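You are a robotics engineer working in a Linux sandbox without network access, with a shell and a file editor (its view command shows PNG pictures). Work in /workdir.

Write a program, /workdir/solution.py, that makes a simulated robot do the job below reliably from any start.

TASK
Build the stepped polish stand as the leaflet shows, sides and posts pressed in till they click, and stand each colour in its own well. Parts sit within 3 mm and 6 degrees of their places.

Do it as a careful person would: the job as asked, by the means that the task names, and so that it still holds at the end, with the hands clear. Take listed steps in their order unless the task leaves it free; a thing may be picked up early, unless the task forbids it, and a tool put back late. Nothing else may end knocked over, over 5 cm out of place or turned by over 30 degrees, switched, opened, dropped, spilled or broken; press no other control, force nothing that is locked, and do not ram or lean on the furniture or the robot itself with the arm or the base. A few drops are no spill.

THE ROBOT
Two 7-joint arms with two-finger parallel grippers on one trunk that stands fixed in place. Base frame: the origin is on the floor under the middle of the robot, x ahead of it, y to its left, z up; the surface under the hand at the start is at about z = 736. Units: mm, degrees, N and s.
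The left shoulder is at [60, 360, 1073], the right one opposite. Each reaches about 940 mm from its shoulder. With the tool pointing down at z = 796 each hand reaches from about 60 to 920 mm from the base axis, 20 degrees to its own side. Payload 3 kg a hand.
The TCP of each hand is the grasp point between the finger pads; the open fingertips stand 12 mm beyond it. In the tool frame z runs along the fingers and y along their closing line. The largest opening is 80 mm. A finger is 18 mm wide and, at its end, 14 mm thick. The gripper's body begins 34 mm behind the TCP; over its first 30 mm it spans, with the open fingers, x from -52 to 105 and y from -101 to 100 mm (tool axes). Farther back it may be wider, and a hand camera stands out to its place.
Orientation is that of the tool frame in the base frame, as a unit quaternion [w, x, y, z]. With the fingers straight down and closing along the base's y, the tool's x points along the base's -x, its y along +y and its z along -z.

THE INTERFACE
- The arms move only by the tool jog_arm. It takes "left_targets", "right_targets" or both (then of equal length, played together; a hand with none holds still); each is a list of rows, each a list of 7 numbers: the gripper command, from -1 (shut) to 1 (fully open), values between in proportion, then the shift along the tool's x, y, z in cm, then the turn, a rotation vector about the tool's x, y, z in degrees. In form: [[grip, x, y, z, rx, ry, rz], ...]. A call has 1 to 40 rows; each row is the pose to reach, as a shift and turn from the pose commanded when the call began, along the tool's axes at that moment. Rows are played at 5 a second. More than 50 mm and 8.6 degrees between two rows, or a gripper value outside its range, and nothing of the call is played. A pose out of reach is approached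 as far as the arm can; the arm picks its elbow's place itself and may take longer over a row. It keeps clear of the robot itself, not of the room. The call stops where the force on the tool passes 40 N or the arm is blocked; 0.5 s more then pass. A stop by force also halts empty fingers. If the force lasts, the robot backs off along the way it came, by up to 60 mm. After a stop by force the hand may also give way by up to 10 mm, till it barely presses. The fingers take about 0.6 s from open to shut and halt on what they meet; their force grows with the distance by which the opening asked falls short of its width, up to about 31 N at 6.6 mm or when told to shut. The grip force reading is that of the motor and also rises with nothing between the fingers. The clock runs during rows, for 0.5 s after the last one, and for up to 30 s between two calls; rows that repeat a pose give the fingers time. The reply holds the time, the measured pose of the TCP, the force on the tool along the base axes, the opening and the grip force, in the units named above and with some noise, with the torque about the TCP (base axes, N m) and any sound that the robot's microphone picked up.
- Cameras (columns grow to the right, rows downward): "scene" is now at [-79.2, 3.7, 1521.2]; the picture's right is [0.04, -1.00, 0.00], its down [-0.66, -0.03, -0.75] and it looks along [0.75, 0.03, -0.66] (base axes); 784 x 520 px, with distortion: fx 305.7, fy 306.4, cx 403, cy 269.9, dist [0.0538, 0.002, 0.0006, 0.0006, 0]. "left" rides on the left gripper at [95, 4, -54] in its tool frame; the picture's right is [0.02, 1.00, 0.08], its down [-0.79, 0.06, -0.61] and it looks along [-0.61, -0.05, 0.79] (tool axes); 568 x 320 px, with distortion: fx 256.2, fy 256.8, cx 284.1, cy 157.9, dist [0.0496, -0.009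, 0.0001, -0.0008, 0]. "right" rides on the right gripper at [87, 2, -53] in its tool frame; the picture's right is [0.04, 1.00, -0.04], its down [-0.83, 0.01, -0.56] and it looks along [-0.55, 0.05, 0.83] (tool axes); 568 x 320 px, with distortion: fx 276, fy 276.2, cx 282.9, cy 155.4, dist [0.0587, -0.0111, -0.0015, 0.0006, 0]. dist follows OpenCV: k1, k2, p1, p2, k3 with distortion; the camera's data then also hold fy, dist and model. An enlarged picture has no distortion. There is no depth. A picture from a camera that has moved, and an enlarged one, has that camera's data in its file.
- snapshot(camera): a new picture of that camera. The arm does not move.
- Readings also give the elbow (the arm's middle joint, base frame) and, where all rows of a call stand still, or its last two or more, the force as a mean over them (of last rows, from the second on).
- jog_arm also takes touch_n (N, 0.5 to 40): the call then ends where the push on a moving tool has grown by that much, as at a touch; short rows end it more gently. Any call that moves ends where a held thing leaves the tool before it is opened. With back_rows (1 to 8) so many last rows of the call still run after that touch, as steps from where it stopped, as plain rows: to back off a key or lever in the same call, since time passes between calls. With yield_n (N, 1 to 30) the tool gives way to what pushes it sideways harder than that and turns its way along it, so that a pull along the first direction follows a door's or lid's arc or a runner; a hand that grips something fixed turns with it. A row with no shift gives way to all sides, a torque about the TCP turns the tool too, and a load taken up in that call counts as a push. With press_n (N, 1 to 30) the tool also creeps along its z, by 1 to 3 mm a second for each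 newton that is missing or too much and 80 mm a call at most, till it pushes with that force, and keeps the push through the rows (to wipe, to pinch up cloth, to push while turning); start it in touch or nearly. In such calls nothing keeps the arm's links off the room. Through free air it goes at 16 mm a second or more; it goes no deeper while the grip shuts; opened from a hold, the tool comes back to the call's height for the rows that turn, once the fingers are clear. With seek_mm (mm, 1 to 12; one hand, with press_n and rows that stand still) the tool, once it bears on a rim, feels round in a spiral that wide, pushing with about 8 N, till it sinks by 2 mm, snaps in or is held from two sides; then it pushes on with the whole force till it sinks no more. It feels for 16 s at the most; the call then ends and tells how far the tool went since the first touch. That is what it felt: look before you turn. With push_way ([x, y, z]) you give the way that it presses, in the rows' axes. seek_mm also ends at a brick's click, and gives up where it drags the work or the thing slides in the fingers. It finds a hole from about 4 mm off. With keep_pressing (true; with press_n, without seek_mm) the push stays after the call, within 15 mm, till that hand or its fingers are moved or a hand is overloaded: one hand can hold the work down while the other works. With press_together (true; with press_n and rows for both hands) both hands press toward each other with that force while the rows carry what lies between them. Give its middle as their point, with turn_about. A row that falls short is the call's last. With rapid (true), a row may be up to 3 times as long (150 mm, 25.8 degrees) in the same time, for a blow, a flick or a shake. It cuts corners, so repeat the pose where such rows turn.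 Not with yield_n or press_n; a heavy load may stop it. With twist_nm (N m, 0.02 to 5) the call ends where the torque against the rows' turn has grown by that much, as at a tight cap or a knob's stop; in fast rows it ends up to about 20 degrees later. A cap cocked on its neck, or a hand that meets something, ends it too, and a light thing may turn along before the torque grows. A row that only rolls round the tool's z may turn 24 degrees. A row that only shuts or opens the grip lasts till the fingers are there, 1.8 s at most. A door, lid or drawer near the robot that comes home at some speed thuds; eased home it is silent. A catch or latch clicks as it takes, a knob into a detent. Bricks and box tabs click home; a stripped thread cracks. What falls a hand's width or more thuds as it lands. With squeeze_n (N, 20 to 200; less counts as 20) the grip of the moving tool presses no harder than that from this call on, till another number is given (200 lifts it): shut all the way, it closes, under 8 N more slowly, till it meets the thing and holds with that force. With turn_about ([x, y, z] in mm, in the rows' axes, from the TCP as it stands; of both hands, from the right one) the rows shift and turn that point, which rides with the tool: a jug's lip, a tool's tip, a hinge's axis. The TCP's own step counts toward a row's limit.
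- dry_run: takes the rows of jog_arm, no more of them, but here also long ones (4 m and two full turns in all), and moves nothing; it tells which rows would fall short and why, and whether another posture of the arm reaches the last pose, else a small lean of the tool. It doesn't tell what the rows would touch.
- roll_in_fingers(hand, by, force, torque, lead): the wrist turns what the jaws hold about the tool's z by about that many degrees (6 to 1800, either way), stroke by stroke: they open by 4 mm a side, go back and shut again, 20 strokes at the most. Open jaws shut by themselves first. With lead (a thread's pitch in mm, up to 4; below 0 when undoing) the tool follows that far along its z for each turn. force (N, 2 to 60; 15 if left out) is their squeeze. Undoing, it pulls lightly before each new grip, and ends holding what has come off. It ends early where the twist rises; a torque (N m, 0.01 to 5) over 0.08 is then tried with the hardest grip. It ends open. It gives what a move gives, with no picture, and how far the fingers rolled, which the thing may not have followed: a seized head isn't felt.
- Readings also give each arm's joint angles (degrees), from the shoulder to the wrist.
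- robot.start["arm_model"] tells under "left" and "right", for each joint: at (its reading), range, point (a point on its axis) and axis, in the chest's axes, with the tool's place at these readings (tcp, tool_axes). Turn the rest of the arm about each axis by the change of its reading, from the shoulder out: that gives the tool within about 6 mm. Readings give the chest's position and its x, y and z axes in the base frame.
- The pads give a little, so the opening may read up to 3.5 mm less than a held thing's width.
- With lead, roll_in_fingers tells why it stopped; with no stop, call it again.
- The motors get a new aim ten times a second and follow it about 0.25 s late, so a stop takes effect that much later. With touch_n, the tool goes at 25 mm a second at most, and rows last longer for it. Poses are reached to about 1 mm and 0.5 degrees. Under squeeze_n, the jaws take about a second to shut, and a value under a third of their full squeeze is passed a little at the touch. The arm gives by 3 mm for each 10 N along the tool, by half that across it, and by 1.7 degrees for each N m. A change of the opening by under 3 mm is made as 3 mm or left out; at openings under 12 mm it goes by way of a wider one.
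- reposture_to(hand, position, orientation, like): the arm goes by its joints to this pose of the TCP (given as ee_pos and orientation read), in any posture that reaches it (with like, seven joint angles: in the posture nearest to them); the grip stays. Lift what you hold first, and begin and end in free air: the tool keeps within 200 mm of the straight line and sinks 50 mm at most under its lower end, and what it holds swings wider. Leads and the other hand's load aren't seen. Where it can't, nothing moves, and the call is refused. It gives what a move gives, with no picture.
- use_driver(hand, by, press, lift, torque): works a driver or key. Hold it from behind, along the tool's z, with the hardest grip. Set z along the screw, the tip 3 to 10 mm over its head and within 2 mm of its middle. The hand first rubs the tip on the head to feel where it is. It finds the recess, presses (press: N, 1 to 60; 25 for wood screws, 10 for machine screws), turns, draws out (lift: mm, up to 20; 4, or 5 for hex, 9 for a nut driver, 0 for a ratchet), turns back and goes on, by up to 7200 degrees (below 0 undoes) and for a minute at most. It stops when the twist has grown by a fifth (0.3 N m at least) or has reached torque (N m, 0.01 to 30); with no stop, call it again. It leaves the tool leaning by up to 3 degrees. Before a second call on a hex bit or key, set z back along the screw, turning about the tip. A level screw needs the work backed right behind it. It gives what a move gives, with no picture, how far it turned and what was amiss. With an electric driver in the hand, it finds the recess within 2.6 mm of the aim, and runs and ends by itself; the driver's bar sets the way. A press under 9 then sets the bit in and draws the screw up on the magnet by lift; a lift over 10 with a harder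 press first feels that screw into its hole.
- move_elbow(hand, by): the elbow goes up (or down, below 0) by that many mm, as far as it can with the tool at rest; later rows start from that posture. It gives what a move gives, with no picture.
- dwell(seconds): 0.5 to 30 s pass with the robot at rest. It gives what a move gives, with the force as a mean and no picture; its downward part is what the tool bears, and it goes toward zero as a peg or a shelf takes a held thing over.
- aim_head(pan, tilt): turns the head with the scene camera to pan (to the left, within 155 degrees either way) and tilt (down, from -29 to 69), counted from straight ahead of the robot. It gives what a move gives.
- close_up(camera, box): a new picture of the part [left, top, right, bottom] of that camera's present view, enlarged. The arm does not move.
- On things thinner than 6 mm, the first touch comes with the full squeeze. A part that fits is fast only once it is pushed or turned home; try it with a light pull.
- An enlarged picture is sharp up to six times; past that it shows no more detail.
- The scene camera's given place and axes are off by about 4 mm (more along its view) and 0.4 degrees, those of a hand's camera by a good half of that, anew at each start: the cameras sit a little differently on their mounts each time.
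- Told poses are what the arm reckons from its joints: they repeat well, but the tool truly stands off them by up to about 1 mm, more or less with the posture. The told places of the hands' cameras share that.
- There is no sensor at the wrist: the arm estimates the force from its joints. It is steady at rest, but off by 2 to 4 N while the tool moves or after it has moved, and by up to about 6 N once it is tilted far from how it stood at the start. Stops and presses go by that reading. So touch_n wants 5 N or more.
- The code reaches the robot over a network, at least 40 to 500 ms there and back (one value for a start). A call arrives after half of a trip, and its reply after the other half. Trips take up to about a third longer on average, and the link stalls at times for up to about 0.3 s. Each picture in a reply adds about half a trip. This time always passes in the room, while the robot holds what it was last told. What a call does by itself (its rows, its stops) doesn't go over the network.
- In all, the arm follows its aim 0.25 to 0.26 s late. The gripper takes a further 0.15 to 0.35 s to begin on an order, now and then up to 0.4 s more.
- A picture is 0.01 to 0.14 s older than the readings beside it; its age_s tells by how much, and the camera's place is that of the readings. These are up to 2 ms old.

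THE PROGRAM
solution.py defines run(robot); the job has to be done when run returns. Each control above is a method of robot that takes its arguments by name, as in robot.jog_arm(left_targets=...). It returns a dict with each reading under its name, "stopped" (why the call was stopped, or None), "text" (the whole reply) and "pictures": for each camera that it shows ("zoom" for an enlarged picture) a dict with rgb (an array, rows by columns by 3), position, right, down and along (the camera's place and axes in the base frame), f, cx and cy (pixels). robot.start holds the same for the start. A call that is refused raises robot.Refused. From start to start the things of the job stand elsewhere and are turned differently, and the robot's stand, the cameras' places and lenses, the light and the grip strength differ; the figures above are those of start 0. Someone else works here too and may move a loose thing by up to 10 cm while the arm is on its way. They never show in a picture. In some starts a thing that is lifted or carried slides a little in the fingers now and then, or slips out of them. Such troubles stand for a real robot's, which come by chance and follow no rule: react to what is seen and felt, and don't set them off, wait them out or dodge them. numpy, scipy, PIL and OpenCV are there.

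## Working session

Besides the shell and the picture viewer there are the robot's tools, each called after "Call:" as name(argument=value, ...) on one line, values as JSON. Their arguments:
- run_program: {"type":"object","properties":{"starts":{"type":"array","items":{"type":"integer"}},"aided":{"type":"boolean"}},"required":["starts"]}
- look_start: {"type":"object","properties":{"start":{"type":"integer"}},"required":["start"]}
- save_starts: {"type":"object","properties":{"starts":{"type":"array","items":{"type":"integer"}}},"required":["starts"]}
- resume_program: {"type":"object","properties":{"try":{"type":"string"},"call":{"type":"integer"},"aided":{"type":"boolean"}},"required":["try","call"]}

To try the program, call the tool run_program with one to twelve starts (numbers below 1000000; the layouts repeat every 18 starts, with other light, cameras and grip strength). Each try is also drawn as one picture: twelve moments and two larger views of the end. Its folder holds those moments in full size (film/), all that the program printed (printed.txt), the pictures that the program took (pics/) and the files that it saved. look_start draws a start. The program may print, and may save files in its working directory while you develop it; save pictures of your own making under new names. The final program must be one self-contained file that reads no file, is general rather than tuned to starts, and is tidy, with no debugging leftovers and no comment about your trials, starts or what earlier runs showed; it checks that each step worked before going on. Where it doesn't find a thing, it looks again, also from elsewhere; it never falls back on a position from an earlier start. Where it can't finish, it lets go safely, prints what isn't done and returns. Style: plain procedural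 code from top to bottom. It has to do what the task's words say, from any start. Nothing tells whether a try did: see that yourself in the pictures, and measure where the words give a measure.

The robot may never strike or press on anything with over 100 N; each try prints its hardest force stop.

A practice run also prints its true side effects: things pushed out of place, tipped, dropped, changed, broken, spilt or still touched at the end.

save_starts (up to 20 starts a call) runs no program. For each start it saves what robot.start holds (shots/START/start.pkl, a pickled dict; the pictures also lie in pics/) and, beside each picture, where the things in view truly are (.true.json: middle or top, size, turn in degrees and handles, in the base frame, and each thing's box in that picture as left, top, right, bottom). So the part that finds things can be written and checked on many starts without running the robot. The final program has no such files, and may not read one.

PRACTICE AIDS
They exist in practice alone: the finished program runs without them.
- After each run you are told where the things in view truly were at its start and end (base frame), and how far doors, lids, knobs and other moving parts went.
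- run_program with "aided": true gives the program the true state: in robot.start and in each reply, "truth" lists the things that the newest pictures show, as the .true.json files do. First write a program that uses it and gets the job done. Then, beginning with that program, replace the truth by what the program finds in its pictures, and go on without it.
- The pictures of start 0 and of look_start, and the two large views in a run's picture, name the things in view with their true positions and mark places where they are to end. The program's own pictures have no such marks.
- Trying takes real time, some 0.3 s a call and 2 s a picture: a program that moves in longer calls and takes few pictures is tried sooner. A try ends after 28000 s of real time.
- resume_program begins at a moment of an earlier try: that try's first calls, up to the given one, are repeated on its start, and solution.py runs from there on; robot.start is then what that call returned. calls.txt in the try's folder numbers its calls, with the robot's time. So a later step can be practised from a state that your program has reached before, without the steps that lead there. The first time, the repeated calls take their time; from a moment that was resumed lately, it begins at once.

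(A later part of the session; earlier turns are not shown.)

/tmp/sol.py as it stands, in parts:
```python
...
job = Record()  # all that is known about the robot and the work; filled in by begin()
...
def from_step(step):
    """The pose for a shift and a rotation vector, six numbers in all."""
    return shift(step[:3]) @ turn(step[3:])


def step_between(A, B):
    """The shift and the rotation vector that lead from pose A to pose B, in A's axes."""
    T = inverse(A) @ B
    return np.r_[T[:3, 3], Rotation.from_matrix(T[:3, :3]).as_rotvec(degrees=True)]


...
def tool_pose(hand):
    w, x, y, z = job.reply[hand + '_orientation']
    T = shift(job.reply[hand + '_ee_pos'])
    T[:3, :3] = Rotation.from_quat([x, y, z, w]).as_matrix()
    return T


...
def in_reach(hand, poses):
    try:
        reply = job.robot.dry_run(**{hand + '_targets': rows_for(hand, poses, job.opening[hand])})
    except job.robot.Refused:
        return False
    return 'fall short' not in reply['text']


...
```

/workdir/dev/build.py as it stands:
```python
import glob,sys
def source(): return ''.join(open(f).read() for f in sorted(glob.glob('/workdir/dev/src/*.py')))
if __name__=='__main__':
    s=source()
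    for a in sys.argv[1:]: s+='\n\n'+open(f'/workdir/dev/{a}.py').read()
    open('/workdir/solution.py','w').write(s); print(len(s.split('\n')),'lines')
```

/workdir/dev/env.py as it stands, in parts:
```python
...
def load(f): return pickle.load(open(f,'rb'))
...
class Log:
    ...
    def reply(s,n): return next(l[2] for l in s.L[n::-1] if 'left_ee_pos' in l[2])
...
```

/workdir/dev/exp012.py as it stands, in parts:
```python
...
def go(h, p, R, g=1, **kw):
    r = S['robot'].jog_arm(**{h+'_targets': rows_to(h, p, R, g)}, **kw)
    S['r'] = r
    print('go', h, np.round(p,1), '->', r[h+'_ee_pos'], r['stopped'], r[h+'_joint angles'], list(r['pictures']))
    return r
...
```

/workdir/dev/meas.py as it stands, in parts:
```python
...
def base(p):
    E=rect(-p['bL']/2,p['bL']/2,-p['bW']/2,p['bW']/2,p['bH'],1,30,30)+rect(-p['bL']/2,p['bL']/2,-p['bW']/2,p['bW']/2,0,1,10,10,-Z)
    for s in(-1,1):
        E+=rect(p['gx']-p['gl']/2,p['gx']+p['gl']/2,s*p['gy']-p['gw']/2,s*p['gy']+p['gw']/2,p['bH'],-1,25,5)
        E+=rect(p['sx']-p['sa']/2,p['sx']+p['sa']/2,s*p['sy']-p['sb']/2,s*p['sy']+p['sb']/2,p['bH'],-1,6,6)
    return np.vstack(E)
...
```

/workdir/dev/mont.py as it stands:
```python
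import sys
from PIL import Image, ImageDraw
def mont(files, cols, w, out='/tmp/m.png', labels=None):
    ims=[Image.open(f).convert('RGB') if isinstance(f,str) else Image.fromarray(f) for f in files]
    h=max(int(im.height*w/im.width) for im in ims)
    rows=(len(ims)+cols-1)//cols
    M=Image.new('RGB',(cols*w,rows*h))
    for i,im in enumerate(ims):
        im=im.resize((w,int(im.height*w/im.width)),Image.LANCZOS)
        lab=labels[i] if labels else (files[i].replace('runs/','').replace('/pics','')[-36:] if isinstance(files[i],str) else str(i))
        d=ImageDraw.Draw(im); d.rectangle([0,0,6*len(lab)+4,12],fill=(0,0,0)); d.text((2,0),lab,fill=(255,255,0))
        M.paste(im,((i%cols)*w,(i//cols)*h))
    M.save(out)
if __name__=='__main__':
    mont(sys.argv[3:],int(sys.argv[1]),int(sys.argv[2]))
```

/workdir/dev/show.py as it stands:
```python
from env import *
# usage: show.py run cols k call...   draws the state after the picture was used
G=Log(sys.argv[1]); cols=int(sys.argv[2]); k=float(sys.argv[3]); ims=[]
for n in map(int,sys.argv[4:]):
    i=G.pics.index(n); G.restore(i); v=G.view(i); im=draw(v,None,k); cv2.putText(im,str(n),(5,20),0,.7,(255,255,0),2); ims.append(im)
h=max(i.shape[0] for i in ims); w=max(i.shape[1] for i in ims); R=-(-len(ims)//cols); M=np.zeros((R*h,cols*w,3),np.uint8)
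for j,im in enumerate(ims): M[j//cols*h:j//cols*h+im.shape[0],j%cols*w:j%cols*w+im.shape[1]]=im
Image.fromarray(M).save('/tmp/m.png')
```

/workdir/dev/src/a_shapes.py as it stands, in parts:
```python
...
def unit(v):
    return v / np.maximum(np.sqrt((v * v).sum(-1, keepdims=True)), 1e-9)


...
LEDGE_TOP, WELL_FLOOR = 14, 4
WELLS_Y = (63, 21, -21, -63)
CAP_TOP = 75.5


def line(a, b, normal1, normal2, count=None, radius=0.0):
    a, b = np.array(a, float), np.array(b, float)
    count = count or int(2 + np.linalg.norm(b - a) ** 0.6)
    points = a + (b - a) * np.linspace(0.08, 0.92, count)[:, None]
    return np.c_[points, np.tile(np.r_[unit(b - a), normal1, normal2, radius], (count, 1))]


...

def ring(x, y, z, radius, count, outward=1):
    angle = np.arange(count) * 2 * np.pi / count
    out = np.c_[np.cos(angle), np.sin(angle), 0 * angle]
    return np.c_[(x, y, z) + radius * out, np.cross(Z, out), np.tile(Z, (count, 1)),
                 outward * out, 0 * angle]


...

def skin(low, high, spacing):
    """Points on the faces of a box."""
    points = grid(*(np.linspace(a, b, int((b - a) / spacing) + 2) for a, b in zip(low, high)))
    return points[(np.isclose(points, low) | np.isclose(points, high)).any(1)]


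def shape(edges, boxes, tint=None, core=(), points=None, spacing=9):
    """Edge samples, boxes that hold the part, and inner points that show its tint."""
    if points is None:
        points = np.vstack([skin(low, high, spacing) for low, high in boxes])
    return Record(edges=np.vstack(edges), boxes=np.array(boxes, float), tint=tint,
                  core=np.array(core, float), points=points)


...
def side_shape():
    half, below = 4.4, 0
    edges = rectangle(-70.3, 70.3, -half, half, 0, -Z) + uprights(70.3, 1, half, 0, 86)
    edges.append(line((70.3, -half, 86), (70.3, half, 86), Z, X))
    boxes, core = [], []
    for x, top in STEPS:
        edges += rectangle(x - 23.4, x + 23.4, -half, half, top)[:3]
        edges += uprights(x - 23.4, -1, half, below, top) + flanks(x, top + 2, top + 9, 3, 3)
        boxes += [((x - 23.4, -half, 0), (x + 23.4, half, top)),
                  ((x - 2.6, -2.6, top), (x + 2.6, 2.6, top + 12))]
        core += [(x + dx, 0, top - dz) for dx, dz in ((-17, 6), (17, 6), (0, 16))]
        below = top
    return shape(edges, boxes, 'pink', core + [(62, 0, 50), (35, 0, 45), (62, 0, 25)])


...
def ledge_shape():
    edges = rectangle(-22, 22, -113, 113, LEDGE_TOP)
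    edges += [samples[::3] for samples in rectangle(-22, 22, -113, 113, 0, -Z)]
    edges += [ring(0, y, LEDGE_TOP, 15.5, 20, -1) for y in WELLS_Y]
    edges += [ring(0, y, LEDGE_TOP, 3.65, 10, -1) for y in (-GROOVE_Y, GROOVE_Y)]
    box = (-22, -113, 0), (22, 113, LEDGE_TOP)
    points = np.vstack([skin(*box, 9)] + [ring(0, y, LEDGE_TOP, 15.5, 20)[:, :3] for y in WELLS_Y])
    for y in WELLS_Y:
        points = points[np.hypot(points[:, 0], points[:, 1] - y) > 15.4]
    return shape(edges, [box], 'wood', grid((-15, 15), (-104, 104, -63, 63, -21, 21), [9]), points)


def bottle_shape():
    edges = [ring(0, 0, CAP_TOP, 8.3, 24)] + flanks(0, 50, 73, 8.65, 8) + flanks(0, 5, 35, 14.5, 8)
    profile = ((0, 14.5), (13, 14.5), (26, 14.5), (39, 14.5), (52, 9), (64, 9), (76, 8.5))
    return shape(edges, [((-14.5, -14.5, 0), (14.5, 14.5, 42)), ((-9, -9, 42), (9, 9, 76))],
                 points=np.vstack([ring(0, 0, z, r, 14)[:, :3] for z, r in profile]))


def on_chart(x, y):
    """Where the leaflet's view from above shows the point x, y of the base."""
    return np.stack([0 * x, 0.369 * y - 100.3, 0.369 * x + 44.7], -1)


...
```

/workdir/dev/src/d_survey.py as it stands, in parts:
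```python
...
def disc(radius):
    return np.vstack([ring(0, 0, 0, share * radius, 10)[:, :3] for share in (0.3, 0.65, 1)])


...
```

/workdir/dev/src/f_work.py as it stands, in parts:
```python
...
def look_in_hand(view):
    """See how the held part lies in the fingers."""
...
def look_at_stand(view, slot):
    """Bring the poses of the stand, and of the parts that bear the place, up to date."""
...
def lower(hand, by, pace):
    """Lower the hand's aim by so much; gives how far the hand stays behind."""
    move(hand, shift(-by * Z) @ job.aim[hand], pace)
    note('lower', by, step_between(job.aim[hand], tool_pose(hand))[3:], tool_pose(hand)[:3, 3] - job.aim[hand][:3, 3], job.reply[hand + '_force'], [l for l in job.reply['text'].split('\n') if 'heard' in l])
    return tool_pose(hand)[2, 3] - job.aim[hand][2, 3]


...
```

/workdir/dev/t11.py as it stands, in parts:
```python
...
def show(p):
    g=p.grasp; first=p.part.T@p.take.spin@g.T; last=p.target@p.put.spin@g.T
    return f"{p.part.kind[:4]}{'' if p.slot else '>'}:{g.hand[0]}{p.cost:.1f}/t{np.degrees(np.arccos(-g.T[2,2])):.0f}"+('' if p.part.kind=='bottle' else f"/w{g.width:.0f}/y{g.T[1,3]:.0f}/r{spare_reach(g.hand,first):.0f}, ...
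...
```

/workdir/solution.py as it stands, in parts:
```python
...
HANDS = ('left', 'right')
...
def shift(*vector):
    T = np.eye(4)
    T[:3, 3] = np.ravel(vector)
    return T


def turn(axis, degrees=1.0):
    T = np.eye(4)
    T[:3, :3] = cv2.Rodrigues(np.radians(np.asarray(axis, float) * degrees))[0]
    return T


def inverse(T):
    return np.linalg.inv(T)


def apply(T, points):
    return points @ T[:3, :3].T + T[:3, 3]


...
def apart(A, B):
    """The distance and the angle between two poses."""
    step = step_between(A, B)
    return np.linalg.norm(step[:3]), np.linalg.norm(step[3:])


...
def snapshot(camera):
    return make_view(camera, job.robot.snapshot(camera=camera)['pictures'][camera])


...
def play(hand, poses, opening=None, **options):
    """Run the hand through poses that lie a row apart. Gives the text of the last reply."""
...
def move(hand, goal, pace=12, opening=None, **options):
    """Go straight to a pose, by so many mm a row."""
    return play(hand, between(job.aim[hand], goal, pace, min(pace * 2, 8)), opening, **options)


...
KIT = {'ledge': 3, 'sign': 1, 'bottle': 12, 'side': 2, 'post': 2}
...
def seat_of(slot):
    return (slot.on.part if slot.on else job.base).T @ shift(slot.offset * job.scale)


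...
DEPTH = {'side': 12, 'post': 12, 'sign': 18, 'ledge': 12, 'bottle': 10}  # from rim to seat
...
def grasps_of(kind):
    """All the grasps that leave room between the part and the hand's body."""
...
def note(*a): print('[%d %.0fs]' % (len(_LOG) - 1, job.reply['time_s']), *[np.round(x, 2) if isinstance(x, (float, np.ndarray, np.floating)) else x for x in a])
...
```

View /tmp/m.png

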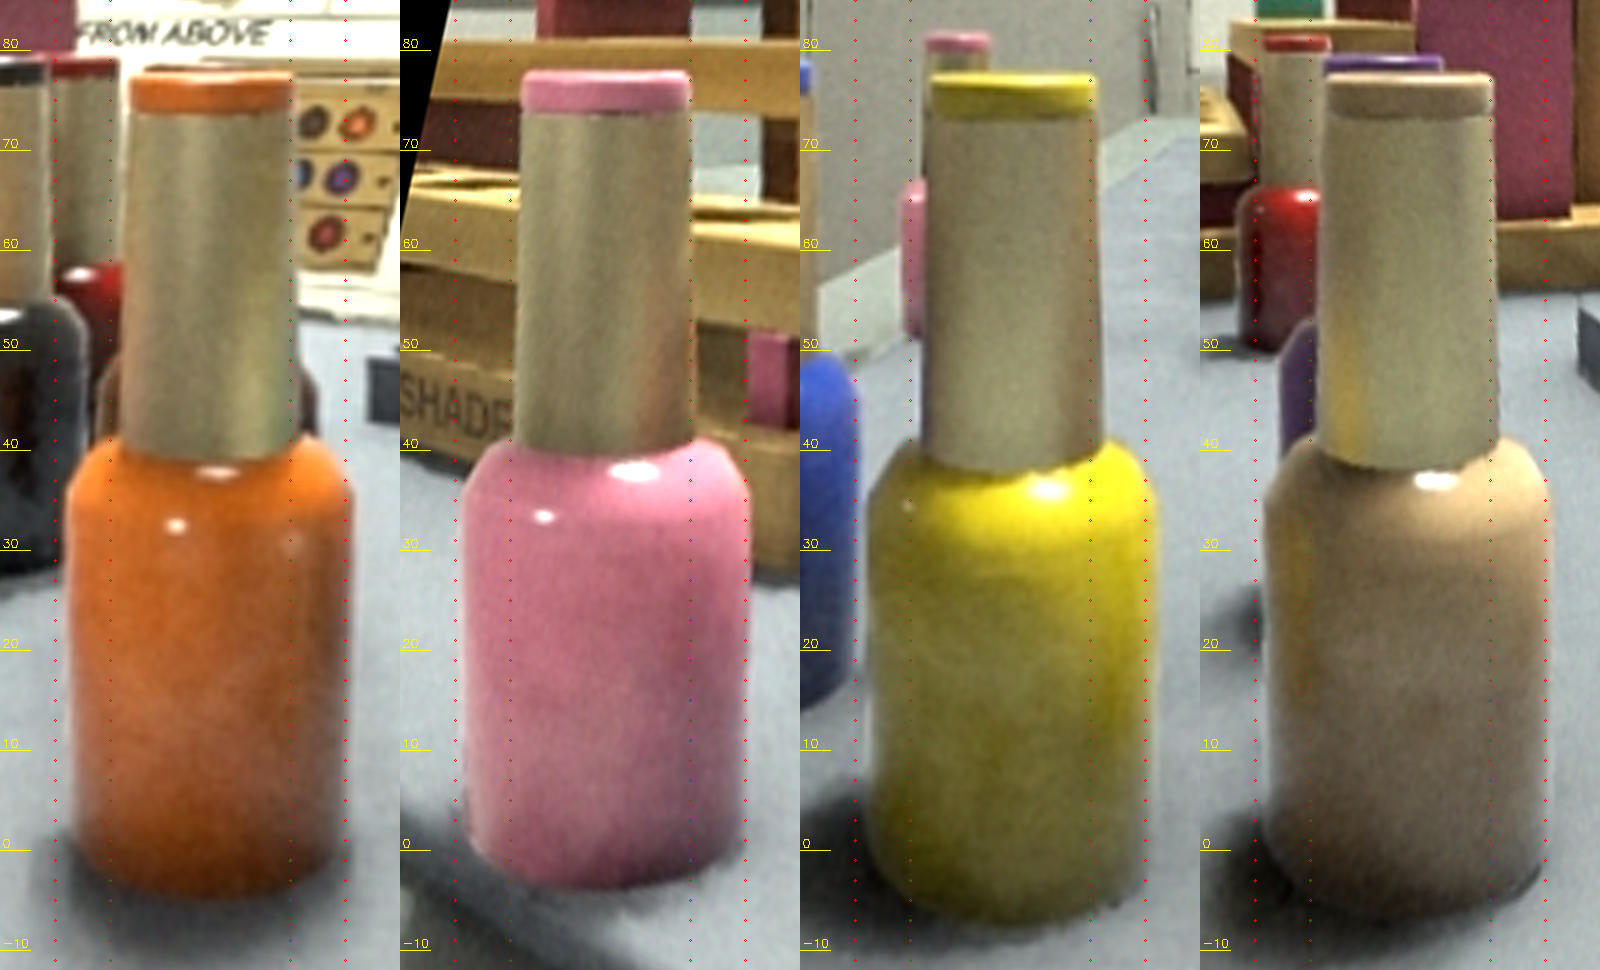

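```bash
cd /workdir/dev && python3 - <<'EOF'
p='src/a_shapes.py'; s=open(p).read()
s=s.replace("CAP_TOP = 75.5","CAP_TOP = 77.7")
s=s.replace('''def line(a, b, normal1, normal2, count=None, radius=0.0):''','''def line(a, b, normal1, normal2, count=None):''')
s=s.replace("np.r_[unit(b - a), normal1, normal2, radius]","np.r_[unit(b - a), normal1, normal2, 0]")
a=s.index("def ring("); b=s.index("def skin(")
s=s[:a]+'''def ring(y, z, radius, count, outward=0, upward=1):
    """A level circle on a surface that faces so much outward and upward."""
    angle = np.arange(count) * 2 * np.pi / count
    out = np.c_[np.cos(angle), np.sin(angle), 0 * angle]
    normal = unit(outward * out + upward * Z)
    return np.c_[(0, y, z) + radius * out, np.cross(Z, out), normal, normal, 0 * angle]


def flanks(x, heights, radii, count):
    """The two outlines of an upright cone."""
    return [np.linspace(*(np.r_[x, 0, z, Z, Z, Z, s * r] for z, r in zip(heights, radii)), count)
            for s in (-1, 1)]


'''+s[b:]
s=s.replace("flanks(x, top + 2, top + 9, 3, 3)","flanks(x, (top + 2, top + 8), (3, 3), 3)")
s=s.replace("ring(0, y, LEDGE_TOP, 15.5, 20, -1)","ring(y, LEDGE_TOP, 15.5, 20)").replace("ring(0, y, LEDGE_TOP, 3.65, 10, -1)","ring(y, LEDGE_TOP, 3.65, 10)").replace("ring(0, y, LEDGE_TOP, 15.5, 20)","ring(y, LEDGE_TOP, 15.5, 20)")
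a=s.index("def bottle_shape("); b=s.index("def on_chart(")
s=s[:a]+'''def bottle_shape():
    edges = [ring(0, CAP_TOP, 8, 20, -1, 0.6), ring(0, 74, 8.3, 20, 1, 0.3),
             ring(0, 41.5, 9, 16, 1, -0.3), ring(0, 2.3, 13.7, 16, 1, -0.3)]
    edges += flanks(0, (50, 73), (8.8, 8.2), 8) + flanks(0, (7, 31), (13.9, 14.45), 8)
    profile = ((0, 13.5), (12, 14), (24, 14.3), (36, 14.5), (50, 9), (64, 8.5), (78, 8.3))
    return shape(edges, [((-14.5, -14.5, 0), (14.5, 14.5, 41)), ((-9, -9, 41), (9, 9, 78))],
                 points=np.vstack([ring(0, z, r, 14)[:, :3] for z, r in profile]))


'''+s[b:]
open(p,'w').write(s)
p='src/d_survey.py'; s=open(p).read()
s=s.replace("ring(0, 0, 0, share * radius, 10)","ring(0, 0, share * radius, 10)")
open(p,'w').write(s)
EOF
grep -A32 "PLAN right post" ../runs/016_start0/printed.txt | cut -c1-120 | grep steer | head -12;  python3 show.py 016_start0 2 1.5 218 226 231 287 305 310
```

```text
[220 301s] steer [0.68 0.8  0.11]
[221 302s] steer [0.32 0.3  0.09]
[222 303s] steer [0.32 0.3  0.21]
[227 312s] steer [0.96 0.78 0.99]
[228 313s] steer [0.82 0.16 0.13]
[229 314s] steer [0.42 0.36 0.53]
[233 318s] steer [0.41 0.44 0.33]
[234 319s] steer [0.16 0.49 0.04]
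[235 320s] steer [0.26 0.49 0.24]
[239 324s] steer [0.17 0.37 0.34]
[240 325s] steer [1.   1.08 0.39]
[241 326s] steer [0.36 1.12 0.45]
```

View /tmp/m.png

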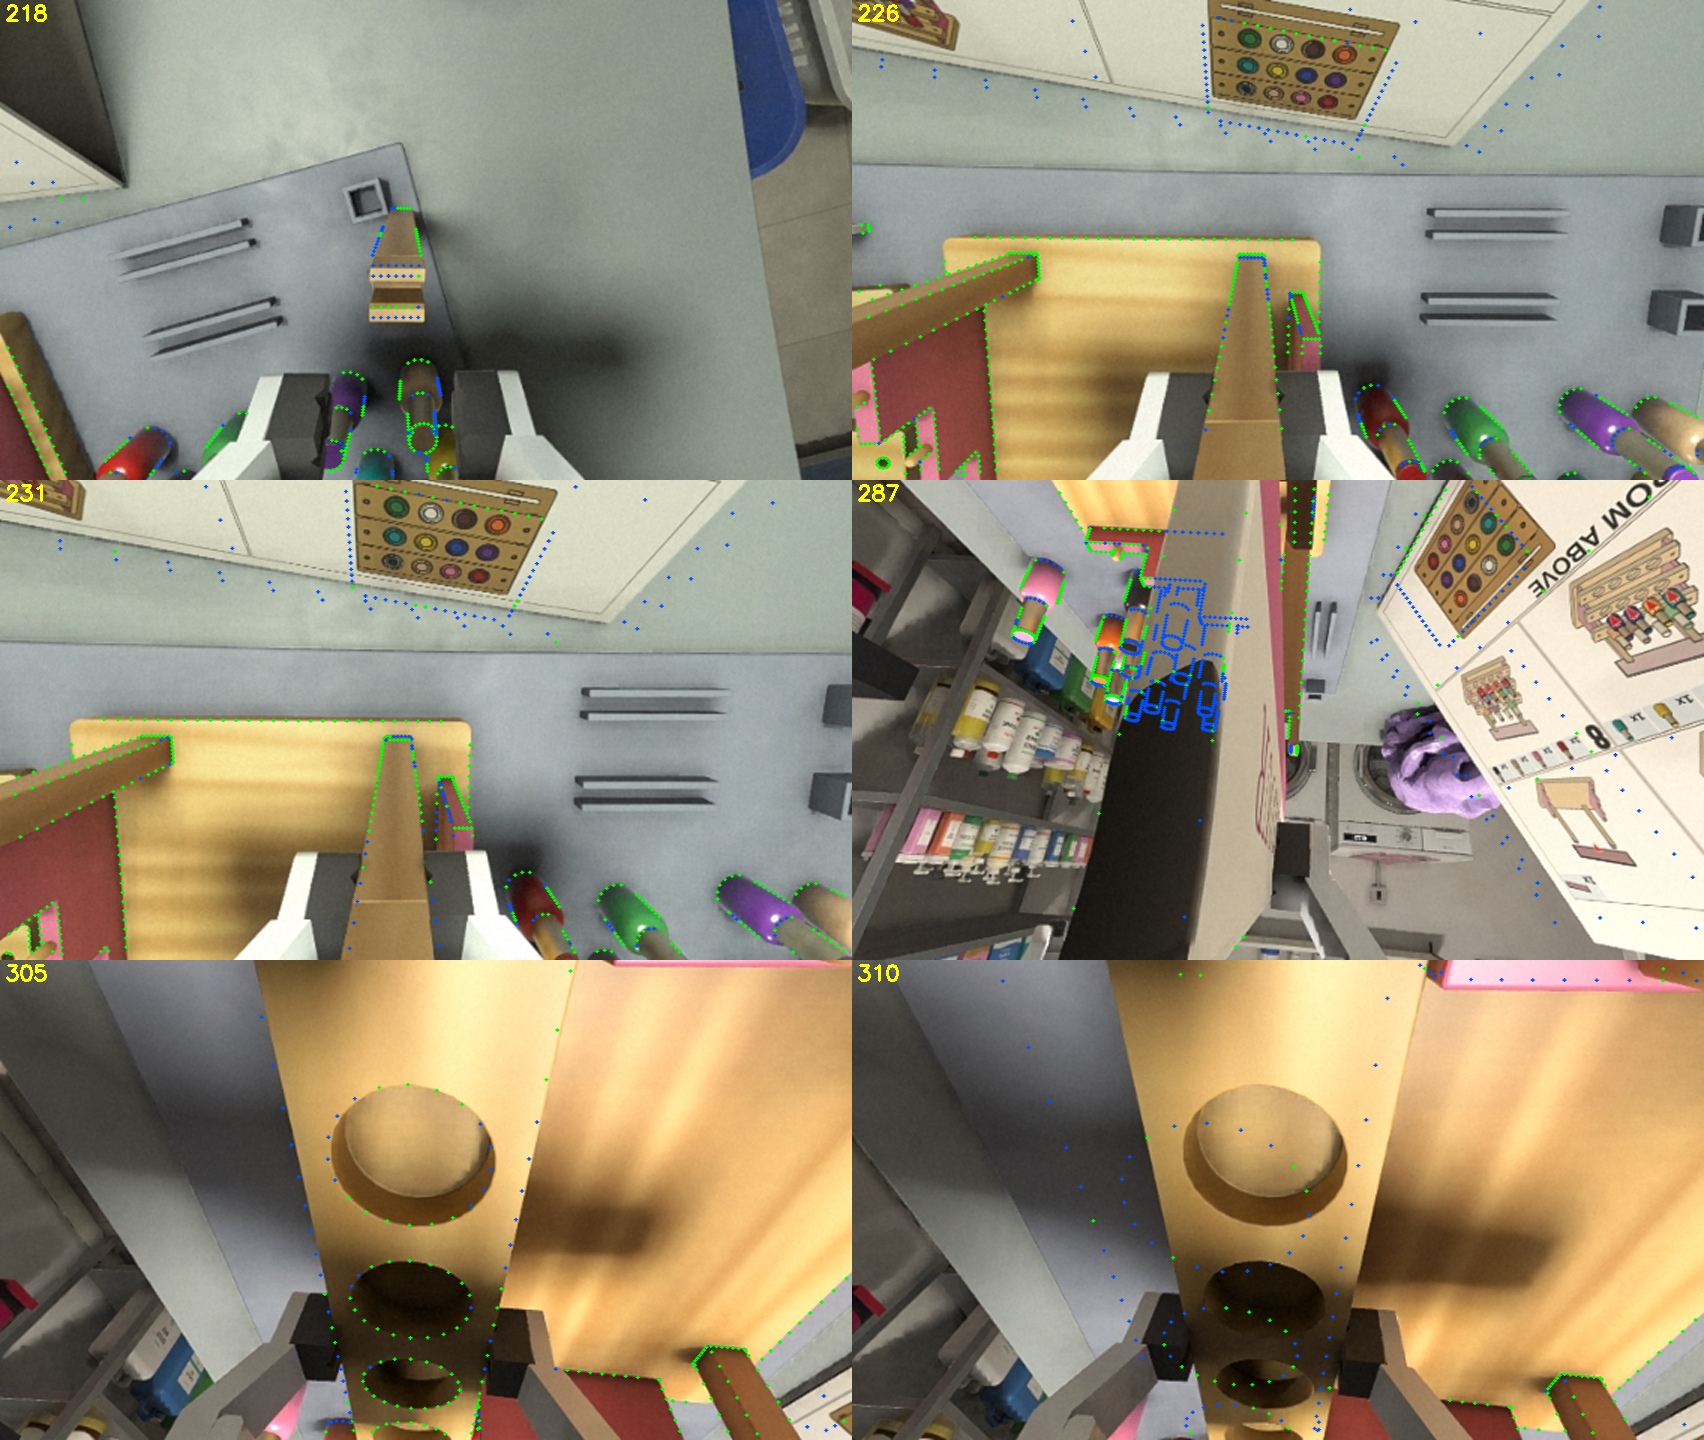

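```bash
cd /workdir/dev && cat > t13.py <<'EOF'
from env import *
G=Log('016_start0')
def tp(n,h): job.reply=G.reply(n); return tool_pose(h)
h='right'; aim=tp(225,h)
for n in range(226,268):
    name,kw,r=G.L[n]
    if name!='jog_arm': continue
    row=np.array(kw[h+'_targets'][-1]); st=np.r_[row[1:4]*10,row[4:]]; aim=aim@from_step(st); T=tp(n,h)
    print(n,len(kw[h+'_targets']),'cmd',st,'got',step_between(tp(n-1,h),T),'err',step_between(aim,T),np.array(r[h+'_joint angles']))
print(G.L[230][2]['text'])
EOF
python3 t13.py
```

```text
227 3 cmd [-5.08 -0.59  8.67 -0.11 -0.09 -0.3 ] got [-4.36 -0.79  8.01  0.25 -0.59 -0.53] err [ 0.72 -0.19 -0.66  0.36 -0.49 -0.23] [  25.3   52.8   -1.1   68.8  -13.3   36.3 -148.6]
228 1 cmd [-0.71  0.19  0.66 -0.36  0.49  0.23] got [-0.23  0.01  0.99 -0.56  0.58  0.34] err [ 1.2  -0.37 -0.32  0.16 -0.41 -0.13] [  25.9   52.8   -1.9   69.   -13.9   35.9 -147.5]
229 1 cmd [-0.48  0.18 -0.34  0.2  -0.08 -0.11] got [-1.26  0.15 -0.15 -0.    0.   -0.  ] err [ 0.41 -0.4  -0.13 -0.04 -0.32 -0.01] [  25.9   52.6   -1.9   69.4  -14.    35.8 -147.4]
230 6 cmd [-2.32 -0.01  4.99 -0.    0.   -0.  ] got [-0.44 -0.3   1.45 -0.11 -0.   -0.02] err [ 2.28 -0.68 -3.67 -0.15 -0.32 -0.04] [  25.9   52.8   -1.9   69.2  -14.1   35.7 -147.4]
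232 2 cmd [ 2.32  0.01 -4.99 -0.    0.   -0.  ] got [ 0.3   0.59 -1.4   0.11  0.    0.02] err [ 0.27 -0.1  -0.09 -0.04 -0.32 -0.01] [  25.8   52.6   -1.8   69.5  -14.1   35.8 -147.4]
233 1 cmd [ 1.46  0.03  0.13  0.2  -0.08 -0.11] got [ 1.84 -0.24 -0.14  0.24  0.   -0.53] err [ 0.65 -0.36 -0.34 -0.   -0.24 -0.44] [  25.5   52.8   -1.5   68.9  -14.    36.  -148.1]
234 1 cmd [-0.23 -0.03  0.22 -0.04 -0.08  0.43] got [-0.31  0.09  0.19  0.08  0.01  0.72] err [ 0.56 -0.24 -0.38  0.1  -0.15 -0.14] [  25.5   52.8   -1.4   69.1  -13.7   35.7 -147.7]
235 1 cmd [ 0.08 -0.12  0.03 -0.11 -0.09 -0.3 ] got [ 0.18  0.   -0.14  0.    0.   -0.  ] err [ 0.66 -0.11 -0.55  0.22 -0.05  0.15] [  25.5   52.8   -1.4   69.1  -13.8   35.7 -147.7]
236 6 cmd [-2.32  0.02  4.99  0.    0.   -0.  ] got [-0.87 -0.39  2.14  0.    0.   -0.  ] err [ 2.11 -0.53 -3.41  0.22 -0.05  0.15] [  25.5   53.    -1.4   68.9  -13.9   35.6 -147.6]
238 2 cmd [ 2.32 -0.02 -4.99  0.    0.   -0.  ] got [ 0.67  0.09 -1.68  0.    0.   -0.  ] err [ 0.46 -0.41 -0.09  0.22 -0.05  0.15] [  25.4   52.8   -1.3   69.   -13.9   35.7 -147.6]
239 1 cmd [-0.78 -0.87 -0.14 -0.11 -0.09 -0.3 ] got [-0.79 -0.83 -0.36 -0.21 -0.01 -0.63] err [ 0.46 -0.37 -0.32  0.12  0.03 -0.19] [  25.6   52.7   -1.4   69.1  -14.2   35.9 -147.9]
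240 1 cmd [ 0.21  0.26 -0.24  0.1  -0.08  0.34] got [ 0.58  0.72 -0.39 -0.22 -0.59  0.54] err [ 0.83  0.09 -0.47 -0.21 -0.47  0.02] [  25.5   52.9   -1.3   68.6  -13.9   36.7 -147.7]
241 1 cmd [-0.38 -0.46  0.15  0.33  0.5  -0.2 ] got [-0.71 -1.02  0.44  0.69  0.7  -0.55] err [ 0.51 -0.47 -0.18  0.16 -0.27 -0.33] [  25.3   52.6   -1.1   69.5  -14.    35.2 -148.1]
242 6 cmd [-2.33  0.02  4.98 -0.    0.   -0.  ] got [-0.23  0.02  1.44  0.11 -0.11  0.03] err [ 2.6  -0.47 -3.72  0.28 -0.38 -0.31] [  25.3   52.9   -1.    69.3  -14.1   35.2 -148.1]
244 2 cmd [ 2.33 -0.02 -4.98 -0.    0.   -0.  ] got [-0.    0.27 -1.22 -0.   -0.   -0.  ] err [ 0.28 -0.18  0.05  0.28 -0.38 -0.31] [  25.2   52.5   -1.    69.7  -14.2   35.2 -148. ]
245 1 cmd [ 0.32  2.06 -0.3  -0.37 -0.2   0.35] got [ 0.13  1.89 -0.5  -0.24  0.11  0.53] err [ 0.1  -0.34 -0.14  0.41 -0.06 -0.13] [  25.3   52.4   -1.2   69.9  -14.2   35.1 -147.5]
246 1 cmd [ 0.42 -0.13 -0.03 -0.25 -0.21 -0.21] got [ 0.91 -0.37 -0.01 -0.5  -0.48 -0.34] err [ 0.59 -0.58 -0.14  0.15 -0.34 -0.27] [  25.4   52.8   -1.2   68.7  -14.2   36.5 -147.8]
247 1 cmd [-0.49  0.23 -0.01  0.26  0.28  0.13] got [-1.03  0.26  0.3   0.08  0.47  0.13] err [ 0.04 -0.54  0.16 -0.03 -0.14 -0.27] [  25.5   52.5   -1.5   69.7  -14.5   35.5 -147.3]
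248 6 cmd [-2.33 -0.02  4.98 -0.    0.    0.  ] got [-0.82  0.29  1.49  0.11  0.    0.02] err [ 1.55 -0.23 -3.33  0.08 -0.14 -0.24] [  25.4   52.6   -1.4   69.8  -14.5   35.1 -147.4]
250 2 cmd [ 2.33  0.02 -4.98 -0.    0.    0.  ] got [ 0.68 -0.3  -1.67 -0.2  -0.01 -0.16] err [-0.1  -0.55 -0.01 -0.11 -0.15 -0.4 ] [  25.5   52.5   -1.4   69.7  -14.6   35.5 -147.3]
251 1 cmd [-0.14 -0.78 -0.62  0.18 -0.2   0.  ] got [ 0.36 -0.29 -0.5   0.52 -0.57  0.35] err [ 0.4  -0.06  0.11  0.23 -0.52 -0.05] [  25.    52.5   -0.7   69.3  -14.1   36.  -147.8]
252 1 cmd [-0.36 -0.48  0.06 -0.26  0.38 -0.21] got [-0.17 -0.    0.14 -0.52  0.57 -0.35] err [ 0.57  0.41  0.2  -0.03 -0.33 -0.19] [  25.5   52.4   -1.4   69.6  -14.7   35.5 -147.3]
253 1 cmd [-0.18 -0.47 -0.09  0.26 -0.19  0.14] got [-1.13 -1.15 -0.54  0.34  0.01  0.07] err [-0.38 -0.27 -0.25  0.04 -0.13 -0.26] [  25.5   52.3   -1.3   70.   -14.6   35.3 -147.2]
254 6 cmd [-2.33  0.    4.98  0.    0.   -0.  ] got [-0.39 -0.18  1.8   0.17  0.01  0.27] err [ 1.55 -0.45 -3.43  0.21 -0.12  0.02] [  25.3   52.5   -1.    69.9  -14.5   35.  -147.2]
256 2 cmd [ 2.33 -0.   -4.98  0.    0.   -0.  ] got [ 0.72  0.1  -1.32  0.    0.   -0.  ] err [-0.06 -0.35  0.24  0.21 -0.12  0.02] [  25.2   52.3   -1.    70.   -14.6   35.1 -147.2]
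257 1 cmd [ 2.32 -0.07  1.08 -0.07 -0.2   0.07] got [ 2.81  0.12  1.31  0.01 -0.47  0.01] err [ 0.43 -0.16  0.47  0.29 -0.39 -0.04] [  24.9   53.2   -0.6   68.2  -14.2   36.5 -147.8]
258 1 cmd [-0.83 -0.12 -0.71 -0.25  0.27 -0.21] got [-0.45 -0.05 -1.42 -0.54  0.46 -0.24] err [ 0.82 -0.07 -0.23  0.   -0.2  -0.07] [  25.4   52.8   -1.2   68.9  -14.8   35.9 -147.2]
259 1 cmd [-0.38 -0.08  0.7   0.29 -0.19  0.03] got [-0.46 -0.21  0.78  0.14  0.   -0.09] err [ 0.73 -0.2  -0.16 -0.15 -0.   -0.19] [  25.4   52.9   -1.2   68.9  -14.8   35.9 -147.2]
260 6 cmd [-2.33 -0.02  4.98  0.   -0.    0.  ] got [-0.57 -0.09  1.94 -0.11 -0.   -0.02] err [ 2.49 -0.27 -3.2  -0.26 -0.01 -0.21] [  25.4   53.2   -1.2   68.7  -14.9   35.9 -147.1]
262 2 cmd [ 2.33  0.02 -4.98  0.   -0.    0.  ] got [ 0.39  0.19 -2.03  0.54 -0.35  0.24] err [ 0.55 -0.11 -0.25  0.28 -0.35  0.03] [  25.    52.8   -0.6   68.9  -14.5   36.  -147.5]
263 1 cmd [ 0.08  1.63 -0.07  0.15 -0.2   0.11] got [-0.12  1.    0.16 -0.    0.14 -0.  ] err [ 0.35 -0.73 -0.01  0.12 -0.02 -0.09] [  24.9   52.7   -0.6   69.1  -14.5   35.9 -147.6]
264 1 cmd [ 0.39  0.53 -0.16 -0.28  0.02 -0.1 ] got [ 0.62  0.7  -0.93 -0.53 -0.01 -0.24] err [ 0.58 -0.56 -0.79 -0.14 -0.05 -0.23] [  25.1   52.7   -0.9   69.   -14.8   36.3 -147.4]
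265 1 cmd [-0.23 -0.18  0.77  0.26  0.03  0.14] got [-0.79  0.48  1.18  0.51  0.01  0.35] err [ 0.01  0.11 -0.38  0.11 -0.07 -0.02] [  24.8   52.7   -0.6   69.3  -14.5   35.7 -147.6]
266 6 cmd [-2.31  0.03  4.99 -0.    0.   -0.  ] got [-2.56  0.14  5.76  0.   -0.14  0.  ] err [-0.24  0.21  0.38  0.12 -0.21 -0.02] [  24.8   53.3   -0.6   69.1  -14.6   35.3 -147.4]
267 4 cmd [-3.22  0.04  6.95 -0.    0.   -0.  ] got [-1.84 -0.46  4.77 -0.    0.11 -0.  ] err [ 1.12 -0.3  -1.81  0.11 -0.09 -0.02] [  24.8   53.8   -0.6   68.9  -14.8   35.  -147.3]
time_s: 315.7
left_ee_pos: [538.2, 465.2, 1063.4]
left_orientation: [0.0, -0.11, 0.994, 0.001]
left_force: [-0.3, 2.2, 0.2]
left_moment: [-0.26, -0.08, -0.11]
left_finger_gap: 79.9
left_finger_force: 0.0
left_joint angles: [16.9, -10.6, -28.2, 130.4, -5.9, 59.1, 4.8]
left_elbow: [84.0, 393.1, 1396.9]
right_ee_pos: [821.8, -26.6, 907.9]
right_orientation: [-0.002, 0.976, 0.019, 0.216]
right_force: [0.4, 0.1, 7.0]
right_moment: [-0.05, 0.26, -0.06]
right_finger_gap: 14.8
right_finger_force: 30.7
right_joint angles: [25.9, 52.8, -1.9, 69.2, -14.1, 35.7, -147.4]
right_elbow: [333.0, -231.0, 1197.9]
right joints allow a turn about the tool's z of: [300.0, -70.0]
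chest position: [-0.1, 0.2, 1073.0]
chest axes: [[1.0, 0.0, 0.0002], [0.0, 1.0, 0.0], [-0.0002, 0.0, 1.0]]
head pan, tilt: [2.5, 41.6]
```

```bash
cd /workdir/dev
cat > build.py <<'EOF'
import glob,sys,pickle,base64,zlib
def source(): return ''.join(open(f).read() for f in sorted(glob.glob('/workdir/dev/src/*.py')))
if __name__=='__main__':
    s=source()
    for a in sys.argv[1:]:
        if a.startswith('state='):
            d,n=a[6:].split(':'); L,S=pickle.load(open(f'/workdir/runs/{d}/log.pkl','rb')); k=max(k for k in S if k<=int(n))
            s+=f'''

def restore_state(robot):
    import pickle, base64, zlib
    vars(job).update(pickle.loads(zlib.decompress(base64.b64decode({base64.b64encode(zlib.compress(S[k]))!r}))))
    job.robot = robot; job.reply = robot.dwell(seconds=0.5); job.aim = {{h: tool_pose(h) for h in HANDS}}
    job.grasps = {{kind: grasps_of(kind) for kind in KIT}}
'''
        else: s+='\n\n'+open(f'/workdir/dev/{a}.py').read()
    open('/workdir/solution.py','w').write(s); print(len(s.split('\n')),'lines')
EOF
cat > exp017.py <<'EOF'
def run(robot):
    restore_state(robot)
    hand, kind = job.held.hand, job.held.part.kind
    part = job.held.part; part.T = tool_pose(hand) @ job.held.hold
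    slot = min((s for s in job.slots if s.kind == kind), key=lambda s: apart(seat_of(s), part.T)[0])
    target = min((seat_of(slot) @ turn(Z, a) for a in (0, 180)), key=lambda T: apart(T, part.T)[1])
    goal = target @ inverse(job.held.hold); depth = DEPTH[kind] * job.scale
    def foot(): return step_between(target, tool_pose(hand) @ job.held.hold)
    def look():
        v = snapshot(hand); part.T = tool_pose(hand) @ job.held.hold; look_in_hand(v); b = job.base.T; look_at_stand(v, None)
    for mode in ('own', 'seek'):
      for a in (0, 90, 180, 270, 45, 225):
        off = apply(turn(Z, a), 1.3 * X)
        move(hand, shift((depth + 12) * Z) @ goal, 3); look()
        move(hand, shift(off + (depth + 2) * Z) @ goal, 3)
        lag = lower(hand, 5, 1); note(mode, a, 'foot', foot())
        if lag < 1.5: continue
        if mode == 'own':
            centre = shift((lag - 2.0) * Z) @ job.aim[hand]; z0 = tool_pose(hand)[2, 3]
            for k in range(7):
                play(hand, [shift(apply(turn(Z, 36 * i), (0.5 + 0.45 * (k + i / 10)) * X)) @ centre for i in range(10)])
                note('   turn', k, foot(), job.reply[hand + '_force'])
                if tool_pose(hand)[2, 3] < z0 - 0.9: break
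            here = shift((tool_pose(hand)[:3, 3] - centre[:3, 3])) @ centre
            move(hand, here, 1); lower(hand, 4, 1)
        else:
            job.reply = robot.jog_arm(**{hand + '_targets': [[-1, 0, 0, 0, 0, 0, 0]] * 3}, press_n=6, seek_mm=3, push_way=(-job.aim[hand][2, :3]).tolist())
            note('   seek', foot(), job.reply['stopped'], [l for l in job.reply['text'].split('\n') if not l.startswith(('left', 'right', 'chest', 'head', 'time'))])
            job.aim[hand] = tool_pose(hand); move(hand, shift(25 * Z) @ job.aim[hand], 3); job.aim[hand] = tool_pose(hand)
EOF
python3 build.py state=016_start0:229 exp017 debug; sed -n 226,232p ../runs/016_start0/calls.txt | cut -c1-150
```

```text
1448 lines
226 310.7 s snapshot
227 312.1 s jog_arm
228 313.0 s jog_arm
229 313.9 s jog_arm
230 315.7 s jog_arm
231 315.9 s snapshot
232 317.0 s jog_arm
```

Call:
resume_program(try="016_start0", call=229)

```text
start 0: the program ran to its end; ended at 579 s after 108 calls; force stops 0; side effects: polish post is still touched; picture: runs/017_start0/film.png
truly, at the start (base frame, mm): header sign middle [829.0, 291.0, 768.0], turned 92.0 degrees; bottle ledge middle [613.0, 293.0, 750.0], turned 83.0 degrees; black tester bottle middle [692.0, -127.0, 779.0], turned 102.0 degrees; beige tester bottle middle [729.0, -305.0, 779.0], turned -9.0 degrees; pink tester bottle middle [607.0, -124.0, 779.0], turned -77.0 degrees; red tester bottle middle [729.0, -114.0, 779.0], turned 50.0 degrees; bottle ledge middle [692.0, 281.0, 750.0], turned 90.0 degrees; teal tester bottle middle [671.0, -259.0, 779.0], turned -120.0 degrees; yellow tester bottle middle [676.0, -311.0, 779.0], turned -32.0 degrees; blue tester bottle middle [638.0, -289.0, 779.0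], turned 62.0 degrees; purple tester bottle middle [733.0, -254.0, 779.0], turned 60.0 degrees; bottle ledge middle [768.0, 280.0, 750.0], turned 97.0 degrees; green tester bottle middle [723.0, -176.0, 779.0], turned 109.0 degrees; white tester bottle middle [634.0, -240.0, 779.0], turned -39.0 degrees; brown tester bottle middle [676.0, -172.0, 779.0], turned -115.0 degrees; orange tester bottle middle [638.0, -194.0, 779.0], turned 77.0 degrees
truly, at the end (base frame, mm): header sign middle [829.0, 291.0, 768.0], turned 92.0 degrees; bottle ledge middle [613.0, 293.0, 750.0], turned 83.0 degrees; black tester bottle middle [692.0, -126.0, 779.0], turned 102.0 degrees; beige tester bottle middle [730.0, -305.0, 779.0], turned -9.0 degrees; pink tester bottle middle [607.0, -124.0, 779.0], turned -77.0 degrees; red tester bottle middle [729.0, -114.0, 779.0], turned 50.0 degrees; bottle ledge middle [692.0, 282.0, 750.0], turned 90.0 degrees; teal tester bottle middle [671.0, -259.0, 779.0], turned -120.0 degrees; yellow tester bottle middle [677.0, -311.0, 779.0], turned -32.0 degrees; blue tester bottle middle [638.0, -289.0, 779.0], turned 62.0 degrees; purple tester bottle middle [733.0, -254.0, 779.0], turned 60.0 degrees; bottle ledge middle [768.0, 280.0, 750.0], turned 97.0 degrees; green tester bottle middle [723.0, -176.0, 779.0], turned 109.0 degrees; white tester bottle middle [634.0, -240.0, 779.0], turned -39.0 degrees; brown tester bottle middle [676.0, -172.0, 779.0], turned -115.0 degrees; orange tester bottle middle [639.0, -194.0, 779.0], turned 77.0 degrees
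```

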